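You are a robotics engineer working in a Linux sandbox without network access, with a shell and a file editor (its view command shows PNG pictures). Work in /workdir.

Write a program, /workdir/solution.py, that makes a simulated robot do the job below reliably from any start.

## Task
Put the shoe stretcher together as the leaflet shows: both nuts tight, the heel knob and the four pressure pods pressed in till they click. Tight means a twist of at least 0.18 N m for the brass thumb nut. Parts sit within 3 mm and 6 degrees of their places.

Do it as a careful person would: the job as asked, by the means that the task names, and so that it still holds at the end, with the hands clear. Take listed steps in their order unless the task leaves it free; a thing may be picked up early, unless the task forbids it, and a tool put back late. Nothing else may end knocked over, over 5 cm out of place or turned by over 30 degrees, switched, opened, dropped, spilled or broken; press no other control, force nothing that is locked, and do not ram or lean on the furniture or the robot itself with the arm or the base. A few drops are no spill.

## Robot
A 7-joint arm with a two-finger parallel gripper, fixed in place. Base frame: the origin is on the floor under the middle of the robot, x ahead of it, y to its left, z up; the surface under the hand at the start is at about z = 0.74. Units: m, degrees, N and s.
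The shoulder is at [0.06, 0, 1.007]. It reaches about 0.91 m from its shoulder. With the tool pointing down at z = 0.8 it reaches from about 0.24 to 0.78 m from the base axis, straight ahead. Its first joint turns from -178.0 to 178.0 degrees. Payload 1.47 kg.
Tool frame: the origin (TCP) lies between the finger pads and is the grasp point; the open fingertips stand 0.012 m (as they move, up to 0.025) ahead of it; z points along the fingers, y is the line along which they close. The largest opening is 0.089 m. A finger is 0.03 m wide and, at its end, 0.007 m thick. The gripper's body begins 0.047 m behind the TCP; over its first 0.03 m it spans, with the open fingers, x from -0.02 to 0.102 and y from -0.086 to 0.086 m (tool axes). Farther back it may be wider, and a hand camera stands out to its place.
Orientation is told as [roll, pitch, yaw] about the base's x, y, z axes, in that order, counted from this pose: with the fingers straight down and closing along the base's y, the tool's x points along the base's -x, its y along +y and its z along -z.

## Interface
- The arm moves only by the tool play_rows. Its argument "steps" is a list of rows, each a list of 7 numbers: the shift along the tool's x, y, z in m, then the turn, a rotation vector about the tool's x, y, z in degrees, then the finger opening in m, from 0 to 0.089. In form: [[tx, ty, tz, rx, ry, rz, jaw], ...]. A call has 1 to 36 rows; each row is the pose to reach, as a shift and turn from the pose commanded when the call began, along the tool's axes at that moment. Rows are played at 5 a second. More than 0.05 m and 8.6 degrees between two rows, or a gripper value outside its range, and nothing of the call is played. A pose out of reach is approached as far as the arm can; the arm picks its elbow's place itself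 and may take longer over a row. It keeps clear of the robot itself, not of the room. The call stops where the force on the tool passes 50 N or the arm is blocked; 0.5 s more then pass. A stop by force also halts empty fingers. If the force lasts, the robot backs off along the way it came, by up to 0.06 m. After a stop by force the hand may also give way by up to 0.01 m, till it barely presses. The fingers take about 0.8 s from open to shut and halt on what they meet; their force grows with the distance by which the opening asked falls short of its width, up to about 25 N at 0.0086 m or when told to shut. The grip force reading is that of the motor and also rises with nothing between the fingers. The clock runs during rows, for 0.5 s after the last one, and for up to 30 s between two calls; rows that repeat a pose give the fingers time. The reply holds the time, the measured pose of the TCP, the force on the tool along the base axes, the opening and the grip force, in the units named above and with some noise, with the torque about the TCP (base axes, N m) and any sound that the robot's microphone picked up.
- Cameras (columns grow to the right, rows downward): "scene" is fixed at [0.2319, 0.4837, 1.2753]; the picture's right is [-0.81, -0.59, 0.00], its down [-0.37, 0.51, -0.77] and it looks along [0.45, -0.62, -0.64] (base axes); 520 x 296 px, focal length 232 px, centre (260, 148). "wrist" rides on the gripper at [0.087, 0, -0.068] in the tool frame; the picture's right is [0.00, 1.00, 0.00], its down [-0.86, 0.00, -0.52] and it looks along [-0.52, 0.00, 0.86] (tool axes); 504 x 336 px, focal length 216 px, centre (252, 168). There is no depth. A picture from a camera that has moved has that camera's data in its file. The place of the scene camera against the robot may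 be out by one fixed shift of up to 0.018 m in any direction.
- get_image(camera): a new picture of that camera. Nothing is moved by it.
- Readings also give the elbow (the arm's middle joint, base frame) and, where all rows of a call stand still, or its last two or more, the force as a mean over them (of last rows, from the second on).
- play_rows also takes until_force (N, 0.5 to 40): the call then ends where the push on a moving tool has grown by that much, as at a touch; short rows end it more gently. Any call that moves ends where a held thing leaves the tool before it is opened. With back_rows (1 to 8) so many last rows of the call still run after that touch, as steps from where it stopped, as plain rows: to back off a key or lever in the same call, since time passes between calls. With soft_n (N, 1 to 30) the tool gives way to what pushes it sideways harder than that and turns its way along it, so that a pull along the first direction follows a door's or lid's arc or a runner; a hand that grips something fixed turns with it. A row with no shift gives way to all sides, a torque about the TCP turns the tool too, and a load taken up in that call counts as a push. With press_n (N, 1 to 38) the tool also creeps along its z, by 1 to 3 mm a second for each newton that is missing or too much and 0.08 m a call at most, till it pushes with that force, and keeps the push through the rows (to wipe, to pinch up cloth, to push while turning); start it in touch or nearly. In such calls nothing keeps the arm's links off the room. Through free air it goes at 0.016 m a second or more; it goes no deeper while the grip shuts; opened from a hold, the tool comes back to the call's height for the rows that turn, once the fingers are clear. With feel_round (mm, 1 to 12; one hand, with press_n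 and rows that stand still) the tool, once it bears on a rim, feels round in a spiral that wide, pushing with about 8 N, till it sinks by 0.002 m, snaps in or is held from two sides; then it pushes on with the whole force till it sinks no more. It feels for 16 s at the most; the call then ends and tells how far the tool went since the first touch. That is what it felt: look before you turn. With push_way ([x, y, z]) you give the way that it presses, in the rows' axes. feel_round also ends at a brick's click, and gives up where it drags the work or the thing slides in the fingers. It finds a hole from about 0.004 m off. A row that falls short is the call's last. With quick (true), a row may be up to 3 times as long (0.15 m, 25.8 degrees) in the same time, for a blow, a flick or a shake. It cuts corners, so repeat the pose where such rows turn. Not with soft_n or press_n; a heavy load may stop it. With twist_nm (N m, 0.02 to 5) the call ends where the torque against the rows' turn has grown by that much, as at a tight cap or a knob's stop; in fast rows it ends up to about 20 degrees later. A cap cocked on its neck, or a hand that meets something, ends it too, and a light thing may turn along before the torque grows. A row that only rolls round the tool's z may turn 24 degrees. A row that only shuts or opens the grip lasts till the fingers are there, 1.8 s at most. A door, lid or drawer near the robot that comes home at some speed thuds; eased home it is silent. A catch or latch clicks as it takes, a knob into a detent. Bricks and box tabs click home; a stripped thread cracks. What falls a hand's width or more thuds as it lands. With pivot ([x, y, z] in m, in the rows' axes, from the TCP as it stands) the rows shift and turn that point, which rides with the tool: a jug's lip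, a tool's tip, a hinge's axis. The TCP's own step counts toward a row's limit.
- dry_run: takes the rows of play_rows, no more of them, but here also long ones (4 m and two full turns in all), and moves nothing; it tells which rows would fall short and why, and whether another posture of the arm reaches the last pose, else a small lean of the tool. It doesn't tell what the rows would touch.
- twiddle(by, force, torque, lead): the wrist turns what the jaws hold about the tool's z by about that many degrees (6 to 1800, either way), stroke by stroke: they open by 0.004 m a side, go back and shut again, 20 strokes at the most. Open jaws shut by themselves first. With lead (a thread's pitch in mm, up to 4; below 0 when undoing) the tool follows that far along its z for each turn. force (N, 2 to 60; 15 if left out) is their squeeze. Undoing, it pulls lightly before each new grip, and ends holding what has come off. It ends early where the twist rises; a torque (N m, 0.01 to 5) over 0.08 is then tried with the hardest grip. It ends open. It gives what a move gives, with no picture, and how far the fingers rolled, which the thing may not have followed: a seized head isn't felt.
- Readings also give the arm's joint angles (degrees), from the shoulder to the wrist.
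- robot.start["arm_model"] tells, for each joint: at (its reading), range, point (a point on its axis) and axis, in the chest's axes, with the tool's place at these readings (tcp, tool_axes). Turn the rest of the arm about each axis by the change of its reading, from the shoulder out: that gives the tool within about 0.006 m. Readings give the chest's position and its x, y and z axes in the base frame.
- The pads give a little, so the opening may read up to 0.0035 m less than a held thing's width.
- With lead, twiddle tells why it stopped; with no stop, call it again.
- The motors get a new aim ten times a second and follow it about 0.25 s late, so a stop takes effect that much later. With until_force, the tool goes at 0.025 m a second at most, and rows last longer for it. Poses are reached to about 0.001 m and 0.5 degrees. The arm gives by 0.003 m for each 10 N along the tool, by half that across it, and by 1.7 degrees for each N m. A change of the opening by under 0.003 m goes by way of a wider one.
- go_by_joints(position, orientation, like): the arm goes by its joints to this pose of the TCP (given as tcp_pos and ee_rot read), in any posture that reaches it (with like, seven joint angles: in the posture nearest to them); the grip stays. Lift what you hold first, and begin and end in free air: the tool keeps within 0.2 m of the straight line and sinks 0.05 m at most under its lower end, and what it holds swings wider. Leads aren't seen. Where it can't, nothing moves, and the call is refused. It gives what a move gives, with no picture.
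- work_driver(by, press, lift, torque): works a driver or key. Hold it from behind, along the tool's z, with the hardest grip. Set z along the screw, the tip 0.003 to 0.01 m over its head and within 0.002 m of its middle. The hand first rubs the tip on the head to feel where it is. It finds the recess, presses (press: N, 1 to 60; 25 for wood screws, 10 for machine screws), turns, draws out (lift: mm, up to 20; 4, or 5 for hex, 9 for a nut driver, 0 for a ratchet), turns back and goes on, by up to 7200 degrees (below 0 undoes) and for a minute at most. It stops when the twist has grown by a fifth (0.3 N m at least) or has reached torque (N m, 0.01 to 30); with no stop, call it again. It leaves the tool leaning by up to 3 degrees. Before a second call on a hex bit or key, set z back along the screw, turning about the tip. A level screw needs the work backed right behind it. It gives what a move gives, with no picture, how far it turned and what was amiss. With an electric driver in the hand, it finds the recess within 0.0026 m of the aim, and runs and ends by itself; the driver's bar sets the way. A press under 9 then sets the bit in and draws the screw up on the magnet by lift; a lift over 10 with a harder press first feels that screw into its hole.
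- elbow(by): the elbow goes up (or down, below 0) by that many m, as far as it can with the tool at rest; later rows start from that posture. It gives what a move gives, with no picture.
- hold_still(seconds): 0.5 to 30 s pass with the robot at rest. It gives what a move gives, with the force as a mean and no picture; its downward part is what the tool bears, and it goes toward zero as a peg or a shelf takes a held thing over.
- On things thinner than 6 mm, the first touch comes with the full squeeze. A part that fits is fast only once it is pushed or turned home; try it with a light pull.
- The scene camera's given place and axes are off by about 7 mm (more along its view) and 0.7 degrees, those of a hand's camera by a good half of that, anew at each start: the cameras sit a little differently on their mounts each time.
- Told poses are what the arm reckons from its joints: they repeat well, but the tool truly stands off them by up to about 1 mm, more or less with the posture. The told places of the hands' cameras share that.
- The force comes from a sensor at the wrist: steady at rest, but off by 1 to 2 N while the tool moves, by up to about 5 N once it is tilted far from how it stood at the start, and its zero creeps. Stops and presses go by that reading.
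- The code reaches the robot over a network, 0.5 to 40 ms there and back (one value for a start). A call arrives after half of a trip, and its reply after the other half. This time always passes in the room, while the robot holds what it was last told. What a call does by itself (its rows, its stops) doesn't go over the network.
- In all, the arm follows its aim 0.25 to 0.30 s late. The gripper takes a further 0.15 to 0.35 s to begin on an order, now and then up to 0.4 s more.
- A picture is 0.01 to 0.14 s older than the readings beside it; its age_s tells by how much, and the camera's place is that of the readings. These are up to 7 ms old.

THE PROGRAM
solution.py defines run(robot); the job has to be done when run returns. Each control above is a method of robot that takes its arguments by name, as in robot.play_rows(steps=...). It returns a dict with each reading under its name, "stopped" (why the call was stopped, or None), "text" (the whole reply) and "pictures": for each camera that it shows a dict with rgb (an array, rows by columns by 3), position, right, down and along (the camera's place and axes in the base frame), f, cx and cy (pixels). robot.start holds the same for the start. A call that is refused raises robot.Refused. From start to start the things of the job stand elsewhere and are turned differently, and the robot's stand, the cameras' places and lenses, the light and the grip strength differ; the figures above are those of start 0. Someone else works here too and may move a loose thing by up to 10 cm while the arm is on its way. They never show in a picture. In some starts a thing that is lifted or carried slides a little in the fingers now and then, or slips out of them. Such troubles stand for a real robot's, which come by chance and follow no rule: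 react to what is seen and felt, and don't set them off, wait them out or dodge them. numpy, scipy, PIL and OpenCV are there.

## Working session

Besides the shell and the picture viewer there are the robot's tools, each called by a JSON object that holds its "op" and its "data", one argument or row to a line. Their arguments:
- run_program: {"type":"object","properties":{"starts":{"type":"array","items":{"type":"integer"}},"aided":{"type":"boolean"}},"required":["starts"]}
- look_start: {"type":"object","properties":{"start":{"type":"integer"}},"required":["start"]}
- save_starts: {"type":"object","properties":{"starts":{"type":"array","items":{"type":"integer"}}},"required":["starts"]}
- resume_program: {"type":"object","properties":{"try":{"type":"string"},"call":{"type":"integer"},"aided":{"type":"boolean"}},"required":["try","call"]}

Start 0 reads:
time: 0.0
tcp_pos: [0.4554, -0.0844, 1.0712]
ee_rot: [0.0, 0.0, 0.0]
force: [0.0, 0.0, 0.0]
moment: [0.0, 0.0, 0.0]
finger_gap: 0.0888
gripper_force: 0.1
joint angles: [-97.7, -43.9, 59.2, 112.3, 36.6, 93.2, 135.0]
elbow: [0.129, 0.1759, 1.2368]
chest position: [-0.0, 0.0001, 1.0071]
chest axes: [[1.0, -0.0002, 0.0], [0.0002, 1.0, 0.0], [0.0, 0.0, 1.0]]
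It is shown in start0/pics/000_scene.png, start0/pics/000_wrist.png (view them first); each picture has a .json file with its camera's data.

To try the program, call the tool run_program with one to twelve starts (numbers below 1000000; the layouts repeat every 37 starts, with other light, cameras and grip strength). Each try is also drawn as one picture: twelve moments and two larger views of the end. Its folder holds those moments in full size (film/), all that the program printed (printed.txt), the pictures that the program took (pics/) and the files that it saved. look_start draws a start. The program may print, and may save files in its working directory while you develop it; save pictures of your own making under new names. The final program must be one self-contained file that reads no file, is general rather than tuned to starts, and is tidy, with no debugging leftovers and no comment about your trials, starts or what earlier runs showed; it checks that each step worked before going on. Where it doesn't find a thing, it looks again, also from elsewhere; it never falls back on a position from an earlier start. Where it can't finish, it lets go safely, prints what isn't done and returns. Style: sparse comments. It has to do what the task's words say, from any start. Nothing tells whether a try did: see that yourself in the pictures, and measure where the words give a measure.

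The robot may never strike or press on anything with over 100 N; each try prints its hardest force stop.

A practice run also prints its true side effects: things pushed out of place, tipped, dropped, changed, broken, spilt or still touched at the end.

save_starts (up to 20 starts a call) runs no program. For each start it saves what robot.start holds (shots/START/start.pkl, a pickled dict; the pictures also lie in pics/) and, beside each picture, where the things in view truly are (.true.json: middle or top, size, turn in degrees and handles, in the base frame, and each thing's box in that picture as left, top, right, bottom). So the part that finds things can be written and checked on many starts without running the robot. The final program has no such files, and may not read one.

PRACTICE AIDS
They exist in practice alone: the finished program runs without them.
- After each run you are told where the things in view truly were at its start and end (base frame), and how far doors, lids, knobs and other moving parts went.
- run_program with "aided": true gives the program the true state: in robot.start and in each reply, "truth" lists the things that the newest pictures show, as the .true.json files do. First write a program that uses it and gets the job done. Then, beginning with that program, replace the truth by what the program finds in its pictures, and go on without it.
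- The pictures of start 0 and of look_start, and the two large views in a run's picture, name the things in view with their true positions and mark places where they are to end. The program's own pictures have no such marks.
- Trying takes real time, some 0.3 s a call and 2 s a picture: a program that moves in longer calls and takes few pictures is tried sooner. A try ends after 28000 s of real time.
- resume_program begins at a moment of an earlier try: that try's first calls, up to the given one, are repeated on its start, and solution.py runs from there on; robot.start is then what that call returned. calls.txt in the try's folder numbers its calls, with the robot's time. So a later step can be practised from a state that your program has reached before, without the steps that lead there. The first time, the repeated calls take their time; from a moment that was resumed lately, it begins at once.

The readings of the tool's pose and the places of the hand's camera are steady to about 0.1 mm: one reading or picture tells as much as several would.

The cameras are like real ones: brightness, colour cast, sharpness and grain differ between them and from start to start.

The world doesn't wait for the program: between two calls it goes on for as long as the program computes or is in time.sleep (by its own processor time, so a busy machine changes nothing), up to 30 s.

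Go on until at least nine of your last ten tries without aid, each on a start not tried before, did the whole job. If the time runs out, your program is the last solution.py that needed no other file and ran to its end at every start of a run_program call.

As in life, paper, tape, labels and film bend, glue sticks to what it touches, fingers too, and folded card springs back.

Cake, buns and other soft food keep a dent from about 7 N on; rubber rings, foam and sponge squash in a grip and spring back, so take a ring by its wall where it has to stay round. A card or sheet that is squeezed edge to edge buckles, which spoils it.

```bash
cd /workdir; ls -laR . | head -50; cat start0/pics/*.json
```

```text
.:
total 16
drwxr-xr-x  4 agent agent 4096 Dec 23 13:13 .
drwxr-xr-x 22 root  root  4096 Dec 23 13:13 ..
drwxr-xr-x  2 agent agent 4096 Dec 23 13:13 pics
drwxr-xr-x  3 agent agent 4096 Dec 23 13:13 start0

./pics:
total 8
drwxr-xr-x 2 agent agent 4096 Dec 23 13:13 .
drwxr-xr-x 4 agent agent 4096 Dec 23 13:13 ..

./start0:
total 12
drwxr-xr-x 3 agent agent 4096 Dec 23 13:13 .
drwxr-xr-x 4 agent agent 4096 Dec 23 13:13 ..
drwxr-xr-x 2 agent agent 4096 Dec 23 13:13 pics

./start0/pics:
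total 520
drwxr-xr-x 2 agent agent   4096 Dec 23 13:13 .
drwxr-xr-x 3 agent agent   4096 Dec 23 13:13 ..
-rw-r--r-- 1 agent agent    197 Jan  1  1970 000_scene.json
-rw-r--r-- 1 agent agent 262259 Jan  1  1970 000_scene.png
-rw-r--r-- 1 agent agent    197 Jan  1  1970 000_wrist.json
-rw-r--r-- 1 agent agent 248587 Jan  1  1970 000_wrist.png
{"position": [0.2319, 0.4837, 1.2753], "right": [-0.8083, -0.5888, 0.0], "down": [-0.3743, 0.5137, -0.772], "along": [0.4546, -0.624, -0.6356], "f": 232.3, "cx": 260.0, "cy": 148.0, "age_s": 0.055}{"position": [0.368, -0.0839, 1.1382], "right": [0.0001, 1.0, -0.0001], "down": [0.8553, -0.0001, 0.5182], "along": [0.5182, -0.0001, -0.8553], "f": 216.1, "cx": 252.0, "cy": 168.0, "age_s": 0.043}
```

View /workdir/start0/pics/000_scene.png

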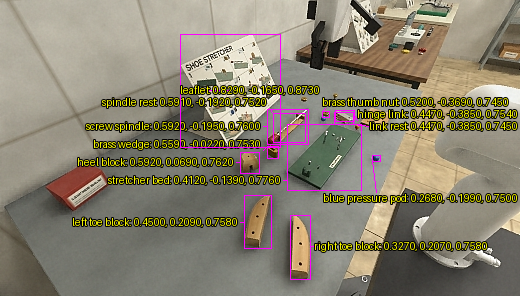

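View /workdir/start0/pics/000_wrist.png

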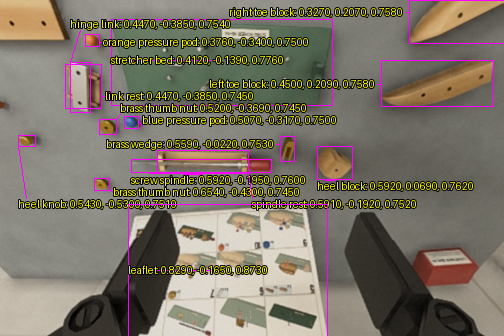

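{"op": "save_starts", "data": {
  "starts": [0,1,2,3,4,5,6,7,8,9,10,11,12,13,14,15,16,17,18,19]
}}

```text
shots/0: start.pkl, pics/000_scene.true.json, pics/000_wrist.true.json
shots/1: start.pkl, pics/000_scene.true.json, pics/000_wrist.true.json
shots/2: start.pkl, pics/000_scene.true.json, pics/000_wrist.true.json
shots/3: start.pkl, pics/000_scene.true.json, pics/000_wrist.true.json
shots/4: start.pkl, pics/000_scene.true.json, pics/000_wrist.true.json
shots/5: start.pkl, pics/000_scene.true.json, pics/000_wrist.true.json
shots/6: start.pkl, pics/000_scene.true.json, pics/000_wrist.true.json
shots/7: start.pkl, pics/000_scene.true.json, pics/000_wrist.true.json
shots/8: start.pkl, pics/000_scene.true.json, pics/000_wrist.true.json
shots/9: start.pkl, pics/000_scene.true.json, pics/000_wrist.true.json
shots/10: start.pkl, pics/000_scene.true.json, pics/000_wrist.true.json
shots/11: start.pkl, pics/000_scene.true.json, pics/000_wrist.true.json
shots/12: start.pkl, pics/000_scene.true.json, pics/000_wrist.true.json
shots/13: start.pkl, pics/000_scene.true.json, pics/000_wrist.true.json
shots/14: start.pkl, pics/000_scene.true.json, pics/000_wrist.true.json
shots/15: start.pkl, pics/000_scene.true.json, pics/000_wrist.true.json
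shots/16: start.pkl, pics/000_scene.true.json, pics/000_wrist.true.json
shots/17: start.pkl, pics/000_scene.true.json, pics/000_wrist.true.json
shots/18: start.pkl, pics/000_scene.true.json, pics/000_wrist.true.json
shots/19: start.pkl, pics/000_scene.true.json, pics/000_wrist.true.json
```

```bash
cd /workdir; ls -R shots | head -30; cat shots/0/pics/*.true.json; nproc; free -g; python3 -c "import cv2, scipy, numpy; print(cv2.__version__, scipy.__version__, numpy.__version__)"; pip list 2>/dev/null
```

```text
shots:
0
1
10
11
12
13
14
15
16
17
18
19
2
3
4
5
6
7
8
9

shots/0:
pics
start.pkl

shots/0/pics:
000_scene.json
000_scene.png
000_scene.true.json
{"time_s": 0.0, "things": [{"name": "stretcher bed", "centre": [0.412, -0.139, 0.776], "size": [0.33, 0.115, 0.072], "yaw": -92.0, "tilt": 0, "foot_top_z": [0.74, 0.812], "box": [287, 124, 361, 190]}, {"name": "brass wedge", "centre": [0.559, -0.022, 0.753], "size": [0.04, 0.017, 0.027], "yaw": 170.0, "tilt": 0, "foot_top_z": [0.74, 0.767], "box": [267, 146, 278, 158]}, {"name": "screw spindle", "centre": [0.592, -0.195, 0.76], "size": [0.281, 0.026, 0.026], "yaw": -91.0, "tilt": 11, "foot_top_z": [0.745, 0.775], "box": [267, 109, 308, 144]}, {"name": "heel block", "centre": [0.592, 0.069, 0.762], "size": [0.048, 0.054, 0.045], "yaw": 150.0, "tilt": 0, "foot_top_z": [0.74, 0.785], "box": [240, 152, 259, 173]}, {"name": "hinge link", "centre": [0.447, -0.385, 0.754], "size": [0.024, 0.078, 0.007], "yaw": -110.0, "tilt": 0, "foot_top_z": [0.751, 0.758], "box": [335, 110, 354, 121]}, {"name": "left toe block", "centre": [0.45, 0.209, 0.758], "size": [0.145, 0.04, 0.036], "yaw": -66.0, "tilt": 0, "foot_top_z": [0.74, 0.776], "box": [244, 195, 271, 248]}, {"name": "right toe block", "centre": [0.327, 0.207, 0.758], "size":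 [0.145, 0.04, 0.036], "yaw": -62.0, "tilt": 0, "foot_top_z": [0.74, 0.776], "box": [290, 215, 310, 279]}, {"name": "brass thumb nut", "centre": [0.52, -0.369, 0.745], "size": [0.026, 0.026, 0.011], "yaw": -83.0, "tilt": 0, "foot_top_z": [0.74, 0.751], "box": [322, 111, 329, 117]}, {"name": "blue pressure pod", "centre": [0.268, -0.199, 0.75], "size": [0.021, 0.021, 0.021], "yaw": -117.0, "tilt": 0, "foot_top_z": [0.74, 0.761], "box": [372, 155, 380, 161]}, {"name": "brass thumb nut", "centre": [0.654, -0.43, 0.745], "size": [0.026, 0.026, 0.011], "yaw": 104.0, "tilt": 0, "foot_top_z": [0.74, 0.751]}, {"name": "blue pressure pod", "centre": [0.507, -0.317, 0.75], "size": [0.021, 0.021, 0.021], "yaw": 169.0, "tilt": 0, "foot_top_z": [0.74, 0.761]}, {"name": "orange pressure pod", "centre": [0.376, -0.34, 0.75], "size": [0.016, 0.016, 0.021], "yaw": 180.0, "tilt": 0, "foot_top_z": [0.74, 0.761]}, {"name": "heel knob", "centre": [0.543, -0.53, 0.751], "size": [0.02, 0.02, 0.023], "yaw": -37.0, "tilt": 0, "foot_top_z": [0.74, 0.763]}, {"name": "spindle rest", "centre": [0.591, -0.192, 0.752], "size": [0.18, 0.036, 0.024], "yaw": -91.0, "tilt": 0, "foot_top_z": [0.74, 0.764], "box": [273, 113, 305, 142]}, {"name": "link rest", "centre": [0.447, -0.385, 0.745], "size": [0.05, 0.06, 0.011], "yaw": -110.0, "tilt": 0, "foot_top_z": [0.74, 0.751], "box": [334, 112, 353, 124]}, {"name": "leaflet", "centre": [0.829, -0.165, 0.873], "size": [0.42, 0.193, 0.265], "yaw": -84.0, "tilt": 0, "foot_top_z": [0.74, 1.005], "box": [180, 34, 280, 147]}]}{"time_s": 0.0, "things": [{"name": "stretcher bed", "centre": [0.412, -0.139, 0.776], "size": [0.33, 0.115, 0.072], "yaw": -92.0, "tilt": 0, "foot_top_z": [0.74, 0.812], "box": [111, 19, 332, 105]}, {"name": "brass wedge", "centre": [0.559, -0.022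, 0.753], "size": [0.04, 0.017, 0.027], "yaw": 170.0, "tilt": 0, "foot_top_z": [0.74, 0.767], "box": [280, 136, 294, 161]}, {"name": "screw spindle", "centre": [0.592, -0.195, 0.76], "size": [0.281, 0.026, 0.026], "yaw": -91.0, "tilt": 11, "foot_top_z": [0.745, 0.775], "box": [131, 159, 271, 172]}, {"name": "heel block", "centre": [0.592, 0.069, 0.762], "size": [0.048, 0.054, 0.045], "yaw": 150.0, "tilt": 0, "foot_top_z": [0.74, 0.785], "box": [317, 146, 352, 179]}, {"name": "hinge link", "centre": [0.447, -0.385, 0.754], "size": [0.024, 0.078, 0.007], "yaw": -110.0, "tilt": 0, "foot_top_z": [0.751, 0.758], "box": [70, 62, 90, 112]}, {"name": "left toe block", "centre": [0.45, 0.209, 0.758], "size": [0.145, 0.04, 0.036], "yaw": -66.0, "tilt": 0, "foot_top_z": [0.74, 0.776], "box": [381, 60, 493, 106]}, {"name": "right toe block", "centre": [0.327, 0.207, 0.758], "size": [0.145, 0.04, 0.036], "yaw": -62.0, "tilt": 0, "foot_top_z": [0.74, 0.776], "box": [409, 0, 504, 43]}, {"name": "brass thumb nut", "centre": [0.52, -0.369, 0.745], "size": [0.026, 0.026, 0.011], "yaw": -83.0, "tilt": 0, "foot_top_z": [0.74, 0.751], "box": [99, 119, 116, 134]}, {"name": "blue pressure pod", "centre": [0.268, -0.199, 0.75], "size": [0.021, 0.021, 0.021], "yaw": -117.0, "tilt": 0, "foot_top_z": [0.74, 0.761]}, {"name": "brass thumb nut", "centre": [0.654, -0.43, 0.745], "size": [0.026, 0.026, 0.011], "yaw": 104.0, "tilt": 0, "foot_top_z": [0.74, 0.751], "box": [94, 178, 109, 190]}, {"name": "blue pressure pod", "centre": [0.507, -0.317, 0.75], "size": [0.021, 0.021, 0.021], "yaw": 169.0, "tilt": 0, "foot_top_z": [0.74, 0.761], "box": [124, 116, 138, 128]}, {"name": "orange pressure pod", "centre": [0.376, -0.34, 0.75], "size": [0.016, 0.016, 0.021], "yaw": 180.0, "tilt": 0, "foot_top_z": [0.74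, 0.761], "box": [85, 34, 99, 46]}, {"name": "heel knob", "centre": [0.543, -0.53, 0.751], "size": [0.02, 0.02, 0.023], "yaw": -37.0, "tilt": 0, "foot_top_z": [0.74, 0.763], "box": [18, 135, 35, 146]}, {"name": "spindle rest", "centre": [0.591, -0.192, 0.752], "size": [0.18, 0.036, 0.024], "yaw": -91.0, "tilt": 0, "foot_top_z": [0.74, 0.764], "box": [157, 150, 248, 173]}, {"name": "link rest", "centre": [0.447, -0.385, 0.745], "size": [0.05, 0.06, 0.011], "yaw": -110.0, "tilt": 0, "foot_top_z": [0.74, 0.751], "box": [65, 64, 101, 108]}, {"name": "leaflet", "centre": [0.829, -0.165, 0.873], "size": [0.42, 0.193, 0.265], "yaw": -84.0, "tilt": 0, "foot_top_z": [0.74, 1.005], "box": [128, 204, 327, 336]}]}2
               total        used        free      shared  buff/cache   available
Mem:               3           0           3           0           0           3
Swap:              0           0           0
4.12.0 1.16.1 2.3.5
```

```bash
cd /workdir; python3 -c "
import pickle,json
s=pickle.load(open('shots/0/start.pkl','rb'))
for k,v in s.items():
    if k!='pictures': print(k,':',v)
print(s['pictures'].keys(), s['pictures']['wrist'].keys())
for i in range(20):
    t=json.load(open(f'shots/{i}/pics/000_scene.true.json'))
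    s=pickle.load(open(f'shots/{i}/start.pkl','rb'))
    print(i,s['tcp_pos'],s['pictures']['scene']['position'],s['pictures']['scene']['f'],s['pictures']['wrist']['f'],s['chest position'] if 'chest position' in s else '')
    if i<5:
      for th in t['things']: print('   ',th['name'],th['centre'],th['size'],th['yaw'],th['tilt'])
"
python3 -c "
import cv2,numpy as np
for n,cam in enumerate(['scene','wrist']):
    ims=[cv2.imread(f'/workdir/shots/{i}/pics/000_{cam}.png') for i in range(12)]
    cv2.imwrite(f'/workdir/pics/m_{cam}.png',np.vstack([np.hstack(ims[r*3:r*3+3]) for r in range(4)]))
"
```

```text
stopped : None
text : time: 0.0
tcp_pos: [0.4554, -0.0844, 1.0712]
ee_rot: [0.0, 0.0, 0.0]
force: [0.0, 0.0, 0.0]
moment: [0.0, 0.0, 0.0]
finger_gap: 0.0888
gripper_force: 0.1
joint angles: [-97.7, -43.9, 59.2, 112.3, 36.6, 93.2, 135.0]
elbow: [0.129, 0.1759, 1.2368]
chest position: [-0.0, 0.0001, 1.0071]
chest axes: [[1.0, -0.0002, 0.0], [0.0002, 1.0, 0.0], [0.0, 0.0, 1.0]]
time : 0.0
tcp_pos : [0.4554, -0.0844, 1.0712]
ee_rot : [0.0, 0.0, 0.0]
force : [0.0, 0.0, 0.0]
moment : [0.0, 0.0, 0.0]
finger_gap : 0.0888
gripper_force : 0.1
joint angles : [-97.7, -43.9, 59.2, 112.3, 36.6, 93.2, 135.0]
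elbow : [0.129, 0.1759, 1.2368]
chest position : [-0.0, 0.0001, 1.0071]
chest axes : [[1.0, -0.0002, 0.0], [0.0002, 1.0, 0.0], [0.0, 0.0, 1.0]]
arm_model : {'at': [-97.73, -43.91, 59.2, 112.25, 36.63, 93.17, 135.01], 'range': [[-175.0, 175.0], [-116.0, 118.0], [-175.0, 175.0], [-3.0, 181.0], [-175.0, 175.0], [-95.0, 178.0], [-175.0, 175.0]], 'point': [[0.06, 0.0, 0.0], [0.06, 0.0, 0.0], [0.0873, 0.2014, 0.2111], [0.1294, 0.1761, 0.2297], [0.4016, -0.0304, 0.311], [0.4016, -0.0304, 0.311], [0.4554, -0.0841, 0.214]], 'axis': [[0.0, 0.0, 1.0], [0.9909, -0.1346, 0.0], [0.0933, 0.6873, 0.7204], [0.5907, 0.5442, -0.5957], [0.7064, -0.7056, 0.0559], [0.7067, 0.7076, 0.0], [0.0004, -0.0004, -1.0]], 'slides': [False, False, False, False, False, False, False], 'tcp': [0.4555, -0.0842, 0.0642], 'tool_axes': [[-1.0, -0.0005, -0.0004], [-0.0005, 1.0, -0.0004], [0.0004, -0.0004, -1.0]]}
dict_keys(['scene', 'wrist']) dict_keys(['position', 'right', 'down', 'along', 'f', 'cx', 'cy', 'age_s', 'rgb'])
0 [0.4554, -0.0844, 1.0712] [0.2319 0.4837 1.2753] 232.3 216.1 [-0.0, 0.0001, 1.0071]
    stretcher bed [0.412, -0.139, 0.776] [0.33, 0.115, 0.072] -92.0 0
    brass wedge [0.559, -0.022, 0.753] [0.04, 0.017, 0.027] 170.0 0
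    screw spindle [0.592, -0.195, 0.76] [0.281, 0.026, 0.026] -91.0 11
    heel block [0.592, 0.069, 0.762] [0.048, 0.054, 0.045] 150.0 0
    hinge link [0.447, -0.385, 0.754] [0.024, 0.078, 0.007] -110.0 0
    left toe block [0.45, 0.209, 0.758] [0.145, 0.04, 0.036] -66.0 0
    right toe block [0.327, 0.207, 0.758] [0.145, 0.04, 0.036] -62.0 0
    brass thumb nut [0.52, -0.369, 0.745] [0.026, 0.026, 0.011] -83.0 0
    blue pressure pod [0.268, -0.199, 0.75] [0.021, 0.021, 0.021] -117.0 0
    brass thumb nut [0.654, -0.43, 0.745] [0.026, 0.026, 0.011] 104.0 0
    blue pressure pod [0.507, -0.317, 0.75] [0.021, 0.021, 0.021] 169.0 0
    orange pressure pod [0.376, -0.34, 0.75] [0.016, 0.016, 0.021] 180.0 0
    heel knob [0.543, -0.53, 0.751] [0.02, 0.02, 0.023] -37.0 0
    spindle rest [0.591, -0.192, 0.752] [0.18, 0.036, 0.024] -91.0 0
    link rest [0.447, -0.385, 0.745] [0.05, 0.06, 0.011] -110.0 0
    leaflet [0.829, -0.165, 0.873] [0.42, 0.193, 0.265] -84.0 0
1 [0.4745, 0.245, 1.094] [0.0626 0.6465 1.4292] 189.8 216.1 [-0.0001, 0.0001, 1.0071]
    stretcher bed [0.269, 0.422, 0.776] [0.33, 0.115, 0.072] 135.0 0
    brass wedge [0.172, 0.749, 0.753] [0.04, 0.017, 0.027] 121.0 0
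    screw spindle [0.361, 0.538, 0.76] [0.281, 0.026, 0.026] -54.0 11
    heel block [0.024, 0.49, 0.762] [0.048, 0.054, 0.045] 29.0 0
    hinge link [0.596, 0.38, 0.754] [0.024, 0.078, 0.007] -66.0 0
    left toe block [0.105, 0.628, 0.758] [0.145, 0.04, 0.036] -61.0 0
    right toe block [0.044, 0.572, 0.758] [0.145, 0.04, 0.036] -41.0 0
    brass thumb nut [0.575, 0.271, 0.745] [0.026, 0.026, 0.011] 104.0 0
    blue pressure pod [0.648, 0.09, 0.75] [0.021, 0.021, 0.021] 108.0 0
    orange pressure pod [0.533, 0.322, 0.75] [0.016, 0.016, 0.021] -163.0 0
    brass thumb nut [0.526, 0.229, 0.745] [0.026, 0.026, 0.011] -101.0 0
    heel knob [0.668, 0.431, 0.751] [0.02, 0.02, 0.023] -49.0 0
    pod rack [0.483, 0.13, 0.747] [0.138, 0.086, 0.014] -45.0 0
    link rest [0.596, 0.38, 0.745] [0.05, 0.06, 0.011] -66.0 0
2 [0.3139, 0.3503, 1.0769] [0.3998 0.486  1.2698] 212.5 216.1 [0.0002, 0.0, 1.0069]
    stretcher bed [0.466, 0.001, 0.776] [0.33, 0.115, 0.072] -89.0 0
    brass wedge [0.576, 0.138, 0.753] [0.04, 0.017, 0.027] -177.0 0
    screw spindle [0.633, -0.079, 0.76] [0.281, 0.026, 0.026] -97.0 11
    heel block [0.709, 0.388, 0.762] [0.048, 0.054, 0.045] -163.0 0
    hinge link [0.607, -0.275, 0.754] [0.024, 0.078, 0.007] -75.0 0
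    left toe block [0.582, 0.336, 0.758] [0.145, 0.04, 0.036] -97.0 0
    right toe block [0.479, 0.328, 0.758] [0.145, 0.04, 0.036] -65.0 0
    blue pressure pod [0.293, -0.038, 0.75] [0.021, 0.021, 0.021] 53.0 0
    brass thumb nut [0.599, -0.352, 0.745] [0.026, 0.026, 0.011] 21.0 0
    orange pressure pod [0.321, 0.012, 0.75] [0.016, 0.016, 0.021] -3.0 0
    heel knob [0.351, 0.103, 0.751] [0.02, 0.02, 0.023] 171.0 0
3 [0.2701, -0.3524, 1.012] [0.228  0.4841 1.4327] 206.1 216.1 [-0.0, 0.0, 1.0071]
    stretcher bed [0.455, -0.14, 0.776] [0.33, 0.115, 0.072] -90.0 0
    brass wedge [0.608, -0.155, 0.753] [0.04, 0.017, 0.027] -77.0 0
    screw spindle [0.555, -0.203, 0.76] [0.281, 0.026, 0.026] -93.0 11
    heel block [0.604, 0.012, 0.762] [0.048, 0.054, 0.045] -28.0 0
    hinge link [0.604, -0.411, 0.754] [0.024, 0.078, 0.007] -66.0 0
    left toe block [0.49, 0.207, 0.758] [0.145, 0.04, 0.036] -74.0 0
    right toe block [0.327, 0.153, 0.758] [0.145, 0.04, 0.036] -69.0 0
    brass thumb nut [0.341, -0.21, 0.745] [0.026, 0.026, 0.011] -37.0 0
    blue pressure pod [0.327, -0.037, 0.75] [0.021, 0.021, 0.021] -142.0 0
    orange pressure pod [0.632, -0.236, 0.75] [0.016, 0.016, 0.021] 154.0 0
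    brass thumb nut [0.343, -0.269, 0.745] [0.026, 0.026, 0.011] 17.0 0
    blue pressure pod [0.539, -0.524, 0.75] [0.021, 0.021, 0.021] -66.0 0
    orange pressure pod [0.255, -0.626, 0.75] [0.016, 0.016, 0.021] -118.0 0
    heel knob [0.509, -0.412, 0.751] [0.02, 0.02, 0.023] 55.0 0
    pod rack [0.333, -0.45, 0.747] [0.138, 0.086, 0.014] -90.0 0
    spindle rest [0.555, -0.2, 0.752] [0.18, 0.036, 0.024] -93.0 0
4 [0.4162, 0.2017, 1.0331] [ 0.2251 -0.4843  1.4316] 202.2 216.1 [-0.0, 0.0002, 1.007]
    stretcher bed [0.431, 0.063, 0.776] [0.33, 0.115, 0.072] -87.0 0
    brass wedge [0.536, 0.263, 0.753] [0.04, 0.017, 0.027] 48.0 0
    screw spindle [0.616, 0.045, 0.76] [0.281, 0.026, 0.026] -75.0 11
    heel block [0.565, 0.346, 0.762] [0.048, 0.054, 0.045] 0.0 0
    hinge link [0.605, -0.222, 0.754] [0.024, 0.078, 0.007] -58.0 0
    left toe block [0.465, 0.417, 0.758] [0.145, 0.04, 0.036] -71.0 0
    right toe block [0.332, 0.354, 0.758] [0.145, 0.04, 0.036] -104.0 0
    brass thumb nut [0.307, -0.262, 0.745] [0.026, 0.026, 0.011] -175.0 0
    blue pressure pod [0.465, -0.226, 0.75] [0.021, 0.021, 0.021] 101.0 0
    orange pressure pod [0.702, 0.026, 0.75] [0.016, 0.016, 0.021] 144.0 0
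    brass thumb nut [0.516, -0.213, 0.745] [0.026, 0.026, 0.011] -87.0 0
    blue pressure pod [0.382, -0.376, 0.75] [0.021, 0.021, 0.021] 77.0 0
    orange pressure pod [0.341, -0.083, 0.75] [0.016, 0.016, 0.021] 99.0 0
    heel knob [0.502, -0.326, 0.751] [0.02, 0.02, 0.023] -176.0 0
    spindle rest [0.614, 0.048, 0.752] [0.18, 0.036, 0.024] -75.0 0
5 [0.3417, -0.3604, 1.0886] [0.2384 0.49   1.4362] 177.6 216.1 [0.0001, 0.0002, 1.0071]
6 [0.0223, 0.3602, 0.9927] [0.2247 0.4964 1.4264] 224.7 216.1 [-0.0, 0.0001, 1.007]
7 [0.2106, 0.4821, 1.0474] [0.3878 0.6417 1.2703] 158.7 216.1 [0.0, -0.0001, 1.0071]
8 [0.0391, 0.532, 1.0642] [0.0616 0.6407 1.2704] 187.5 216.1 [-0.0001, -0.0001, 1.007]
9 [0.3407, -0.3699, 1.0846] [0.0541 0.6277 1.2788] 229.3 216.1 [-0.0, -0.0002, 1.0069]
10 [0.4145, 0.2211, 1.0695] [ 0.2345 -0.4885  1.2734] 182.4 216.1 [-0.0003, -0.0002, 1.0071]
11 [0.459, 0.2728, 0.9937] [0.2227 0.6432 1.2667] 158.7 216.1 [-0.0001, 0.0003, 1.007]
12 [0.53, -0.0489, 1.0214] [0.2316 0.6416 1.43  ] 198.1 216.1 [0.0002, -0.0002, 1.0069]
13 [0.4608, 0.0444, 1.0085] [ 0.4153 -0.6361  1.2759] 213.1 216.1 [-0.0001, -0.0002, 1.0071]
14 [0.4213, -0.3281, 1.0285] [0.2281 0.6307 1.2762] 224.7 216.1 [-0.0001, 0.0001, 1.0071]
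15 [0.3946, 0.1355, 0.9933] [ 0.4134 -0.6366  1.4338] 200.7 216.1 [0.0001, 0.0, 1.0071]
16 [0.399, 0.1646, 1.0629] [ 0.2209 -0.4893  1.428 ] 158.7 216.1 [0.0, -0.0, 1.007]
17 [0.4461, -0.1243, 1.0367] [0.4089 0.4845 1.2727] 203.0 216.1 [-0.0001, 0.0, 1.0069]
18 [0.4045, 0.0899, 1.0684] [0.0664 0.5016 1.4315] 199.3 216.1 [-0.0001, 0.0, 1.0071]
19 [0.4505, 0.1057, 0.9883] [0.3992 0.6356 1.43  ] 224.6 216.1 [0.0001, -0.0001, 1.0071]
```

View /workdir/pics/m_scene.png

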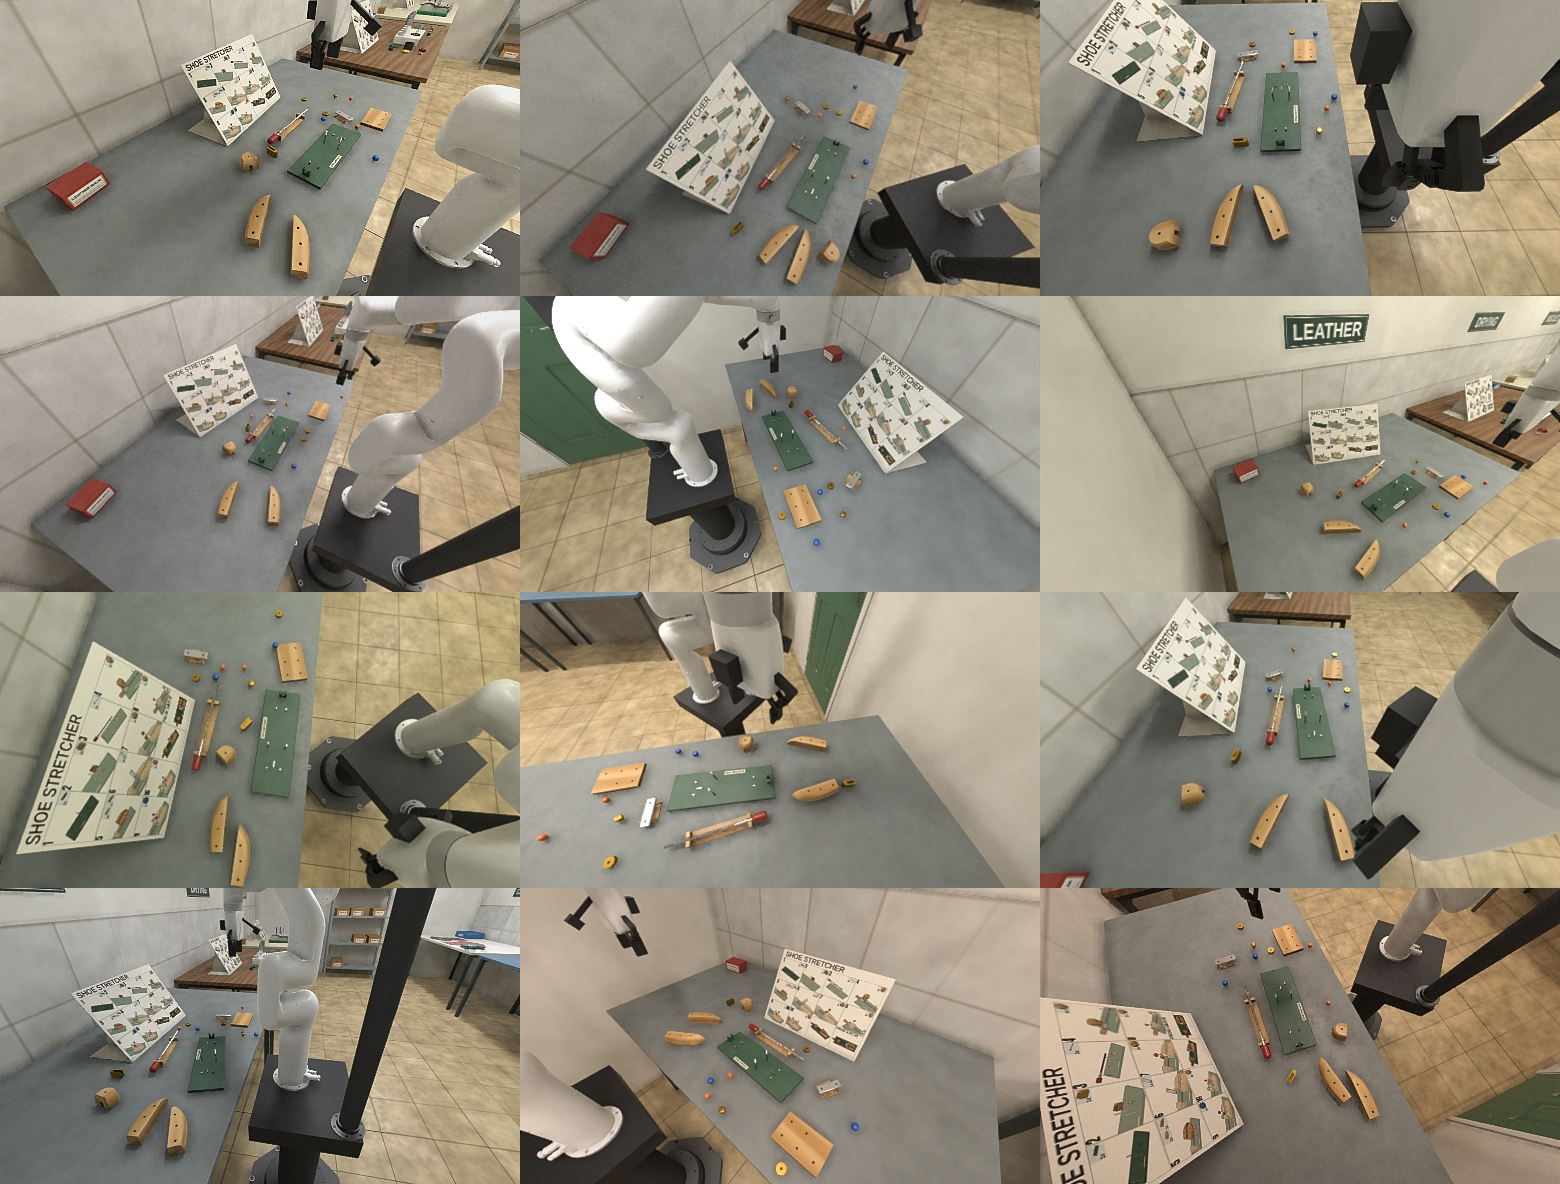

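View /workdir/pics/m_wrist.png

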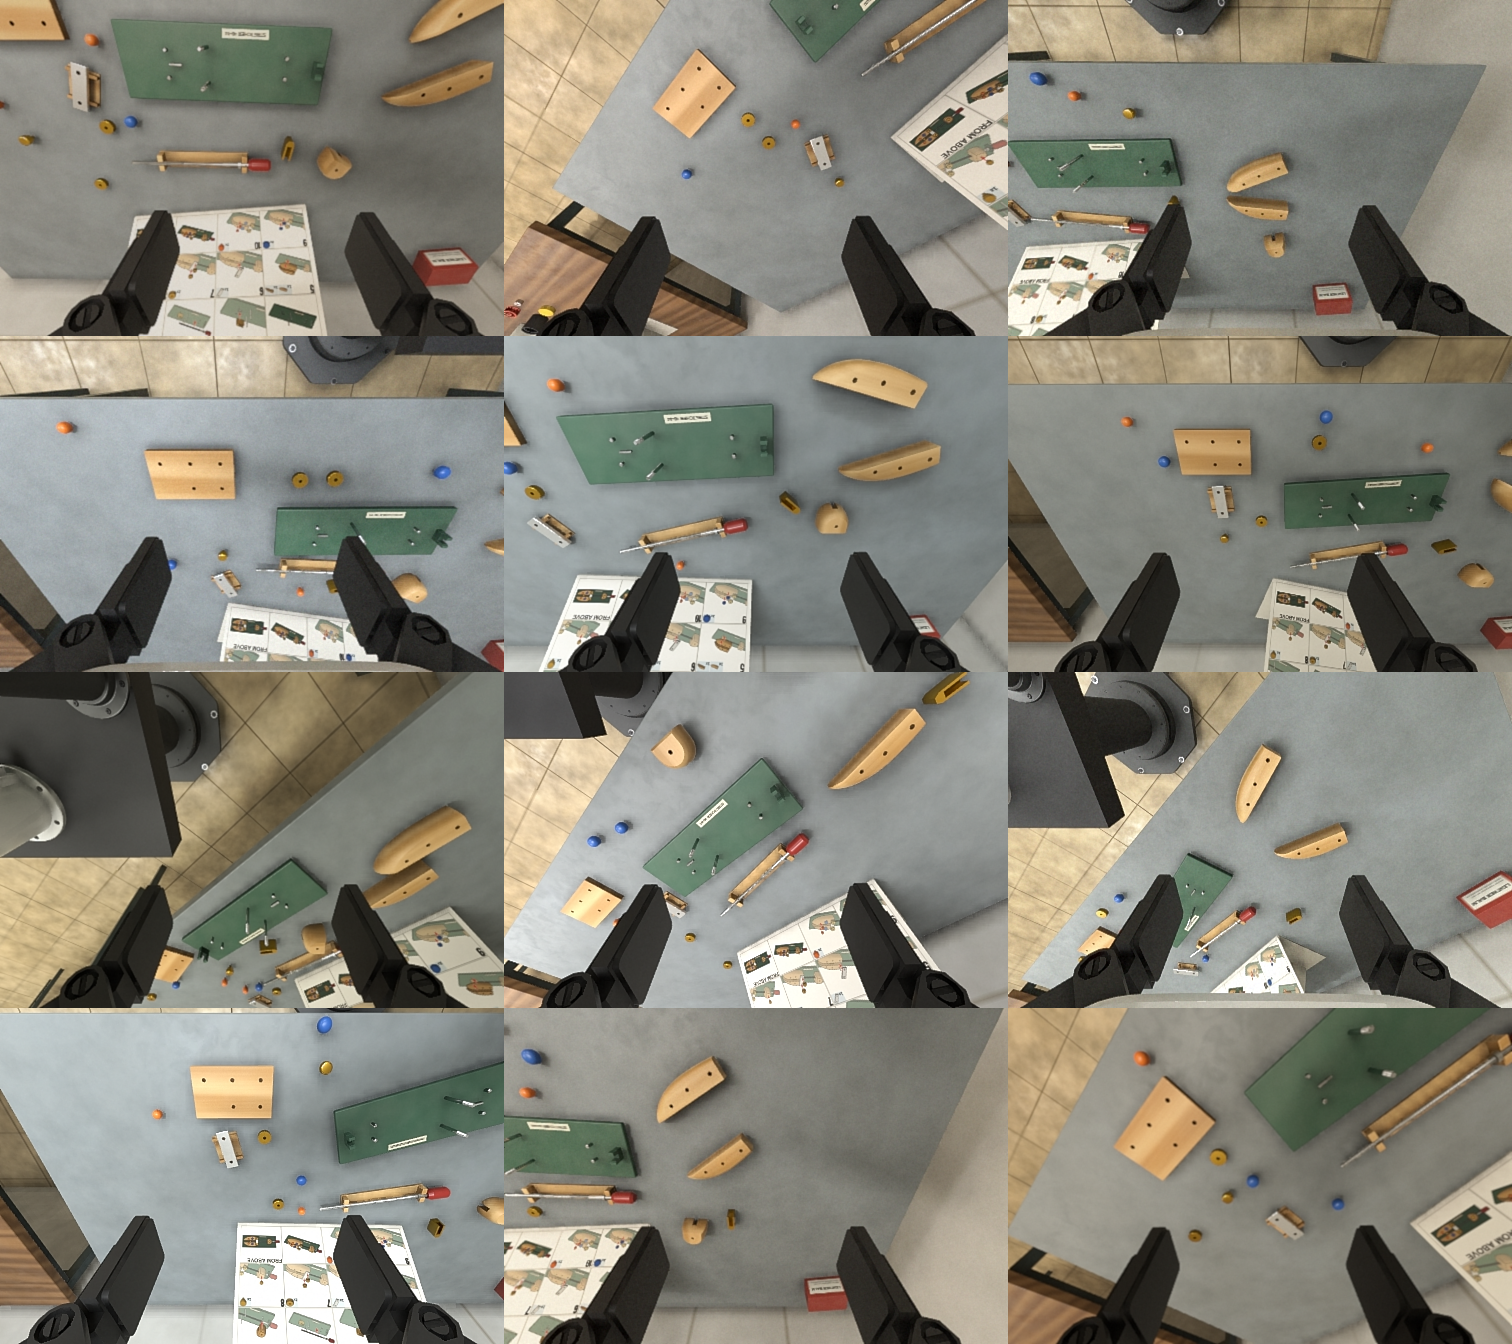

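```bash
mkdir -p /workdir/dev; cd /workdir; cat > dev/base.py <<'EOF'
import numpy as np, cv2, pickle, json
from scipy.spatial.transform import Rotation as Rot
R0 = np.diag([-1.0, 1.0, -1.0])
def rz(a): return Rot.from_euler('z', a, degrees=True).as_matrix()
def ry(a): return Rot.from_euler('y', a, degrees=True).as_matrix()
def rx(a): return Rot.from_euler('x', a, degrees=True).as_matrix()
def rpy2R(e): return Rot.from_euler('xyz', e, degrees=True).as_matrix() @ R0
def R2rpy(R): return Rot.from_matrix(R @ R0.T).as_euler('xyz', degrees=True)
CAM_P = np.array([0.087, 0, -0.068])
CAM_R = np.array([[0, 1, 0], [-0.8553, 0, -0.5182], [-0.5182, 0, 0.8553]]).T
class Arm:
    def __init__(s, robot):
        s.r = robot; s.last = robot.start
        s.p = np.array(s.last['tcp_pos'], float); s.R = rpy2R(s.last['ee_rot']); s.jaw = min(0.089, s.last['finger_gap'])
        s.n = 0
    def sync(s):
        s.p = np.array(s.last['tcp_pos'], float); s.R = rpy2R(s.last['ee_rot'])
    def move(s, p=None, R=None, jaw=None, step=0.04, ang=8, hold=0, **kw):
        p = s.p if p is None else np.array(p, float); R = s.R if R is None else R
        jaw = s.jaw if jaw is None else jaw
        while True:
            d = s.R.T @ (p - s.p); rv = Rot.from_matrix(s.R.T @ R).as_rotvec(degrees=True)
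            n = max(1, int(np.ceil(max(np.linalg.norm(d) / step, np.linalg.norm(rv) / ang))))
            m = min(n, 36 - hold)
            rows = [[*(d * k / n), *(rv * k / n), jaw] for k in range(1, m + 1)]
            rows += [rows[-1]] * hold
            s.last = s.r.play_rows(steps=[[float(x) for x in r] for r in rows], **kw)
            s.jaw = jaw
            if s.last['stopped'] or kw.get('press_n'):
                s.sync(); return s.last
            s.p = s.p + s.R @ (d * m / n); s.R = s.R @ Rot.from_rotvec(rv * m / n, degrees=True).as_matrix()
            if m == n: return s.last
    def joints(s, p, R, **kw):
        s.last = s.r.go_by_joints(position=[float(x) for x in p], orientation=[float(x) for x in R2rpy(R)], **kw)
        s.p = np.array(p, float); s.R = R
        return s.last
    def pic(s, name=None, cam='wrist'):
        r = s.r.get_image(camera=cam)
        if name:
            pickle.dump(r, open(name + '.pkl', 'wb'))
        return r
def look_pose(cam_pos, target, up):
    z = np.array(target, float) - cam_pos; z /= np.linalg.norm(z)
    x = np.cross(z, up); x /= np.linalg.norm(x); y = np.cross(z, x)
    R = np.column_stack([x, y, z]) @ CAM_R.T
    return cam_pos - R @ CAM_P, R
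EOF
cat > dev/t1.py <<'EOF'
def run(robot):
    a = Arm(robot)
    print(robot.start.keys()); print(robot.start['truth'])
    T = {t['name']: t for t in robot.start['truth']['things']} if isinstance(robot.start['truth'], dict) and 'things' in robot.start['truth'] else None
    c = np.array([0.829, -0.165, 0.873]); yaw = -84
    u = rz(yaw) @ [1, 0, 0]; back = rz(yaw) @ [0, 1, 0]
    up = back * 0.193 + np.array([0, 0, 0.265]); up /= np.linalg.norm(up)
    nrm = np.cross(u, up)
    print(nrm)
    k = 0
    for (du, dv, dist) in [(0, 0, 0.25)] + [(du, dv, 0.13) for dv in (0.06, -0.02, -0.10) for du in (-0.15, -0.05, 0.05, 0.15)]:
        tg = c + u * du + up * dv
        p, R = look_pose(tg + nrm * dist, tg, up if False else -up)
        print(p, R2rpy(R))
        p, R = look_pose(tg + nrm * dist, tg, up)
        print(p, R2rpy(R))
EOF
cat dev/base.py dev/t1.py > /tmp/t.py; python3 - <<'EOF'
import sys; sys.path.insert(0,'/tmp')
import t,pickle
class R: pass
r=R(); r.start=pickle.load(open('/workdir/shots/0/start.pkl','rb')); r.start['truth']=None
t.run(r)
EOF
```

```text
dict_keys(['stopped', 'text', 'time', 'tcp_pos', 'ee_rot', 'force', 'moment', 'finger_gap', 'gripper_force', 'joint angles', 'elbow', 'chest position', 'chest axes', 'pictures', 'arm_model', 'truth'])
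None
[-0.80391201 -0.08449456  0.58871568]
[ 0.73395665 -0.17498946  0.99106319] [ 1.98784668e-15 -2.27236932e+01  6.00000000e+00]
[ 0.68808521 -0.17981074  0.92773216] [ 1.39944406e-13  8.51444632e+01 -1.74000000e+02]
[ 0.84987626 -0.01197958  0.96891772] [-5.96354003e-15 -2.27236932e+01  6.00000000e+00]
[ 0.80400482 -0.01680086  0.90558669] [ 1.01777750e-13  8.51444632e+01 -1.74000000e+02]
[ 0.8603291  -0.11143176  0.96891772] [-3.97569335e-16 -2.27236932e+01  6.00000000e+00]
[ 0.81445767 -0.11625305  0.90558669] [ 1.78111062e-13  8.51444632e+01 -1.74000000e+02]
[ 0.87078195 -0.21088395  0.96891772] [-3.97569335e-16 -2.27236932e+01  6.00000000e+00]
[ 0.82491051 -0.21570524  0.90558669] [ 1.78111062e-13  8.51444632e+01 -1.74000000e+02]
[ 0.88123479 -0.31033614  0.96891772] [ 2.78298535e-15 -2.27236932e+01  6.00000000e+00]
[ 0.83536336 -0.31515743  0.90558669] [-7.63333124e-14  8.51444632e+01 -1.74000000e+02]
[ 0.803037   -0.01690258  0.9042505 ] [ 9.54166404e-15 -2.27236932e+01  6.00000000e+00]
[ 0.75716557 -0.02172386  0.84091948] [ 2.54444375e-14  8.51444632e+01 -1.74000000e+02]
[ 0.81348985 -0.11635477  0.9042505 ] [-3.97569335e-16 -2.27236932e+01  6.00000000e+00]
[ 0.76761842 -0.12117605  0.84091948] [ 1.78111062e-13  8.51444632e+01 -1.74000000e+02]
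[ 0.8239427  -0.21580696  0.9042505 ] [-3.97569335e-16 -2.27236932e+01  6.00000000e+00]
[ 0.77807126 -0.22062824  0.84091948] [ 1.78111062e-13  8.51444632e+01 -1.74000000e+02]
[ 0.83439554 -0.31525915  0.9042505 ] [ 2.78298535e-15 -2.27236932e+01  6.00000000e+00]
[ 0.78852411 -0.32008043  0.84091948] [-7.63333124e-14  8.51444632e+01 -1.74000000e+02]
[ 0.75619775 -0.02182558  0.83958329] [-5.96354003e-15 -2.27236932e+01  6.00000000e+00]
[ 0.71032632 -0.02664686  0.77625226] [ 1.01777750e-13  8.51444632e+01 -1.74000000e+02]
[ 0.7666506  -0.12127777  0.83958329] [ 6.36110936e-15 -2.27236932e+01  6.00000000e+00]
[ 0.72077917 -0.12609905  0.77625226] [-3.81666562e-14  8.51444632e+01 -1.74000000e+02]
[ 0.77710345 -0.22072996  0.83958329] [-3.97569335e-16 -2.27236932e+01  6.00000000e+00]
[ 0.73123201 -0.22555124  0.77625226] [ 1.78111062e-13  8.51444632e+01 -1.74000000e+02]
[ 0.78755629 -0.32018215  0.83958329] [ 2.78298535e-15 -2.27236932e+01  6.00000000e+00]
[ 0.74168486 -0.32500343  0.77625226] [-7.63333124e-14  8.51444632e+01 -1.74000000e+02]
```

{"op": "look_start", "data": {
  "start": 4
}}

```text
time: 0.0
tcp_pos: [0.4162, 0.2017, 1.0331]
ee_rot: [0.0, 0.0, 0.0]
force: [0.0, 0.0, 0.0]
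moment: [0.0, 0.0, 0.0]
finger_gap: 0.0888
gripper_force: 0.1
joint angles: [65.0, -16.0, -31.4, 119.9, -8.6, 74.0, -143.0]
elbow: [0.069, -0.0459, 1.3008]
chest position: [-0.0, 0.0002, 1.007]
chest axes: [[1.0, -0.0002, 0.0], [0.0002, 1.0, 0.0], [0.0, 0.0, 1.0]]
pictures: runs/002_start4/pics/000_scene.png, runs/002_start4/pics/000_wrist.png
```

```bash
cd /workdir; python3 -c "
import json,numpy as np
for i in range(20):
    t=json.load(open(f'shots/{i}/pics/000_scene.true.json'))
    for th in t['things']:
        if th['name'] in('leaflet','stretcher bed'): print(i,th['name'],th['centre'],th['yaw'],round(np.hypot(th['centre'][0]-.06,th['centre'][1]),3))
    print(set(k for th in t['things'] for k in th), t.keys())
"; python3 -c "
import cv2
a=cv2.imread('/workdir/runs/002_start4/pics/000_wrist.png'); cv2.imwrite('/workdir/pics/a.png',cv2.resize(a,None,fx=2.5,fy=2.5,interpolation=cv2.INTER_CUBIC))"
```

```text
0 stretcher bed [0.412, -0.139, 0.776] -92.0 0.378
0 leaflet [0.829, -0.165, 0.873] -84.0 0.787
{'size', 'centre', 'name', 'box', 'foot_top_z', 'yaw', 'tilt'} dict_keys(['time_s', 'things'])
1 stretcher bed [0.269, 0.422, 0.776] 135.0 0.471
{'size', 'centre', 'name', 'box', 'foot_top_z', 'yaw', 'tilt'} dict_keys(['time_s', 'things'])
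2 stretcher bed [0.466, 0.001, 0.776] -89.0 0.406
{'size', 'centre', 'name', 'box', 'foot_top_z', 'yaw', 'tilt'} dict_keys(['time_s', 'things'])
3 stretcher bed [0.455, -0.14, 0.776] -90.0 0.419
{'size', 'centre', 'name', 'box', 'foot_top_z', 'yaw', 'tilt'} dict_keys(['time_s', 'things'])
4 stretcher bed [0.431, 0.063, 0.776] -87.0 0.376
{'size', 'centre', 'name', 'box', 'foot_top_z', 'yaw', 'tilt'} dict_keys(['time_s', 'things'])
5 stretcher bed [0.493, -0.145, 0.776] -86.0 0.457
{'size', 'centre', 'name', 'box', 'foot_top_z', 'yaw', 'tilt'} dict_keys(['time_s', 'things'])
6 stretcher bed [0.318, 0.353, 0.776] 134.0 0.437
{'size', 'centre', 'name', 'box', 'foot_top_z', 'yaw', 'tilt'} dict_keys(['time_s', 'things'])
7 stretcher bed [0.341, 0.407, 0.776] -49.0 0.495
{'size', 'centre', 'name', 'box', 'foot_top_z', 'yaw', 'tilt'} dict_keys(['time_s', 'things'])
8 stretcher bed [0.389, 0.328, 0.776] 146.0 0.465
{'size', 'centre', 'name', 'box', 'foot_top_z', 'yaw', 'tilt'} dict_keys(['time_s', 'things'])
9 stretcher bed [0.371, -0.042, 0.776] 107.0 0.314
{'size', 'centre', 'name', 'box', 'foot_top_z', 'yaw', 'tilt'} dict_keys(['time_s', 'things'])
10 stretcher bed [0.497, -0.184, 0.776] -93.0 0.474
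{'size', 'centre', 'name', 'box', 'foot_top_z', 'yaw', 'tilt'} dict_keys(['time_s', 'things'])
11 stretcher bed [0.362, 0.413, 0.776] -50.0 0.512
{'size', 'centre', 'name', 'box', 'foot_top_z', 'yaw', 'tilt'} dict_keys(['time_s', 'things'])
12 stretcher bed [0.42, 0.349, 0.776] -49.0 0.501
{'size', 'centre', 'name', 'box', 'foot_top_z', 'yaw', 'tilt'} dict_keys(['time_s', 'things'])
13 stretcher bed [0.449, 0.034, 0.776] -65.0 0.39
{'size', 'centre', 'name', 'box', 'foot_top_z', 'yaw', 'tilt'} dict_keys(['time_s', 'things'])
14 stretcher bed [0.379, -0.046, 0.776] -66.0 0.322
{'size', 'centre', 'name', 'box', 'foot_top_z', 'yaw', 'tilt'} dict_keys(['time_s', 'things'])
15 stretcher bed [0.49, -0.048, 0.776] -90.0 0.433
{'size', 'centre', 'name', 'box', 'foot_top_z', 'yaw', 'tilt'} dict_keys(['time_s', 'things'])
16 stretcher bed [0.415, -0.124, 0.776] 96.0 0.376
{'size', 'centre', 'name', 'box', 'foot_top_z', 'yaw', 'tilt'} dict_keys(['time_s', 'things'])
17 stretcher bed [0.459, -0.088, 0.776] -77.0 0.409
{'size', 'centre', 'name', 'box', 'foot_top_z', 'yaw', 'tilt'} dict_keys(['time_s', 'things'])
18 stretcher bed [0.455, 0.3, 0.776] -49.0 0.496
{'size', 'centre', 'name', 'box', 'foot_top_z', 'yaw', 'tilt'} dict_keys(['time_s', 'things'])
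19 stretcher bed [0.432, 0.291, 0.776] 131.0 0.472
{'size', 'centre', 'name', 'box', 'foot_top_z', 'yaw', 'tilt'} dict_keys(['time_s', 'things'])
```

View /workdir/pics/a.png

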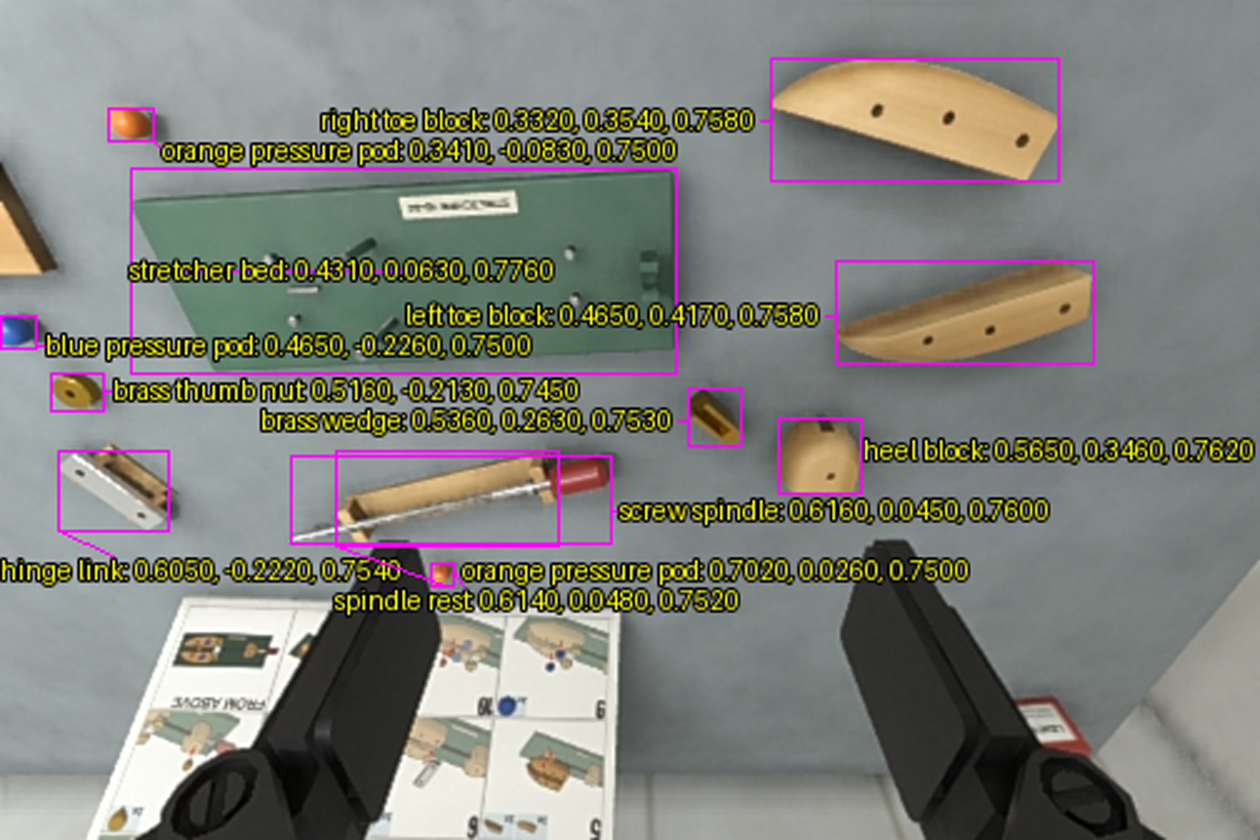

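```bash
cd /workdir; cat > dev/t1.py <<'EOF'
def run(robot):
    a = Arm(robot)
    print(robot.start['truth'])
    c = np.array([0.829, -0.165, 0.873]); yaw = -84
    u = rz(yaw) @ [1, 0, 0]; back = rz(yaw) @ [0, 1, 0]
    up = back * 0.193 + np.array([0, 0, 0.265]); up /= np.linalg.norm(up)
    nrm = np.cross(u, up)
    k = 0
    for (du, dv, dist) in [(0, 0.03, 0.27)] + [(du, dv, 0.155) for dv in (0.08, 0.0, -0.08) for du in (-0.15, -0.05, 0.05, 0.15)]:
        tg = c + u * du + up * dv
        p, R = look_pose(tg + nrm * dist, tg, -up)
        r = a.move(p, R)
        print(k, p, r['text'], list(r['pictures']))
        a.pic('leaf%02d' % k); k += 1
EOF
cat dev/base.py dev/t1.py > solution.py
```

```text
(no output)
```

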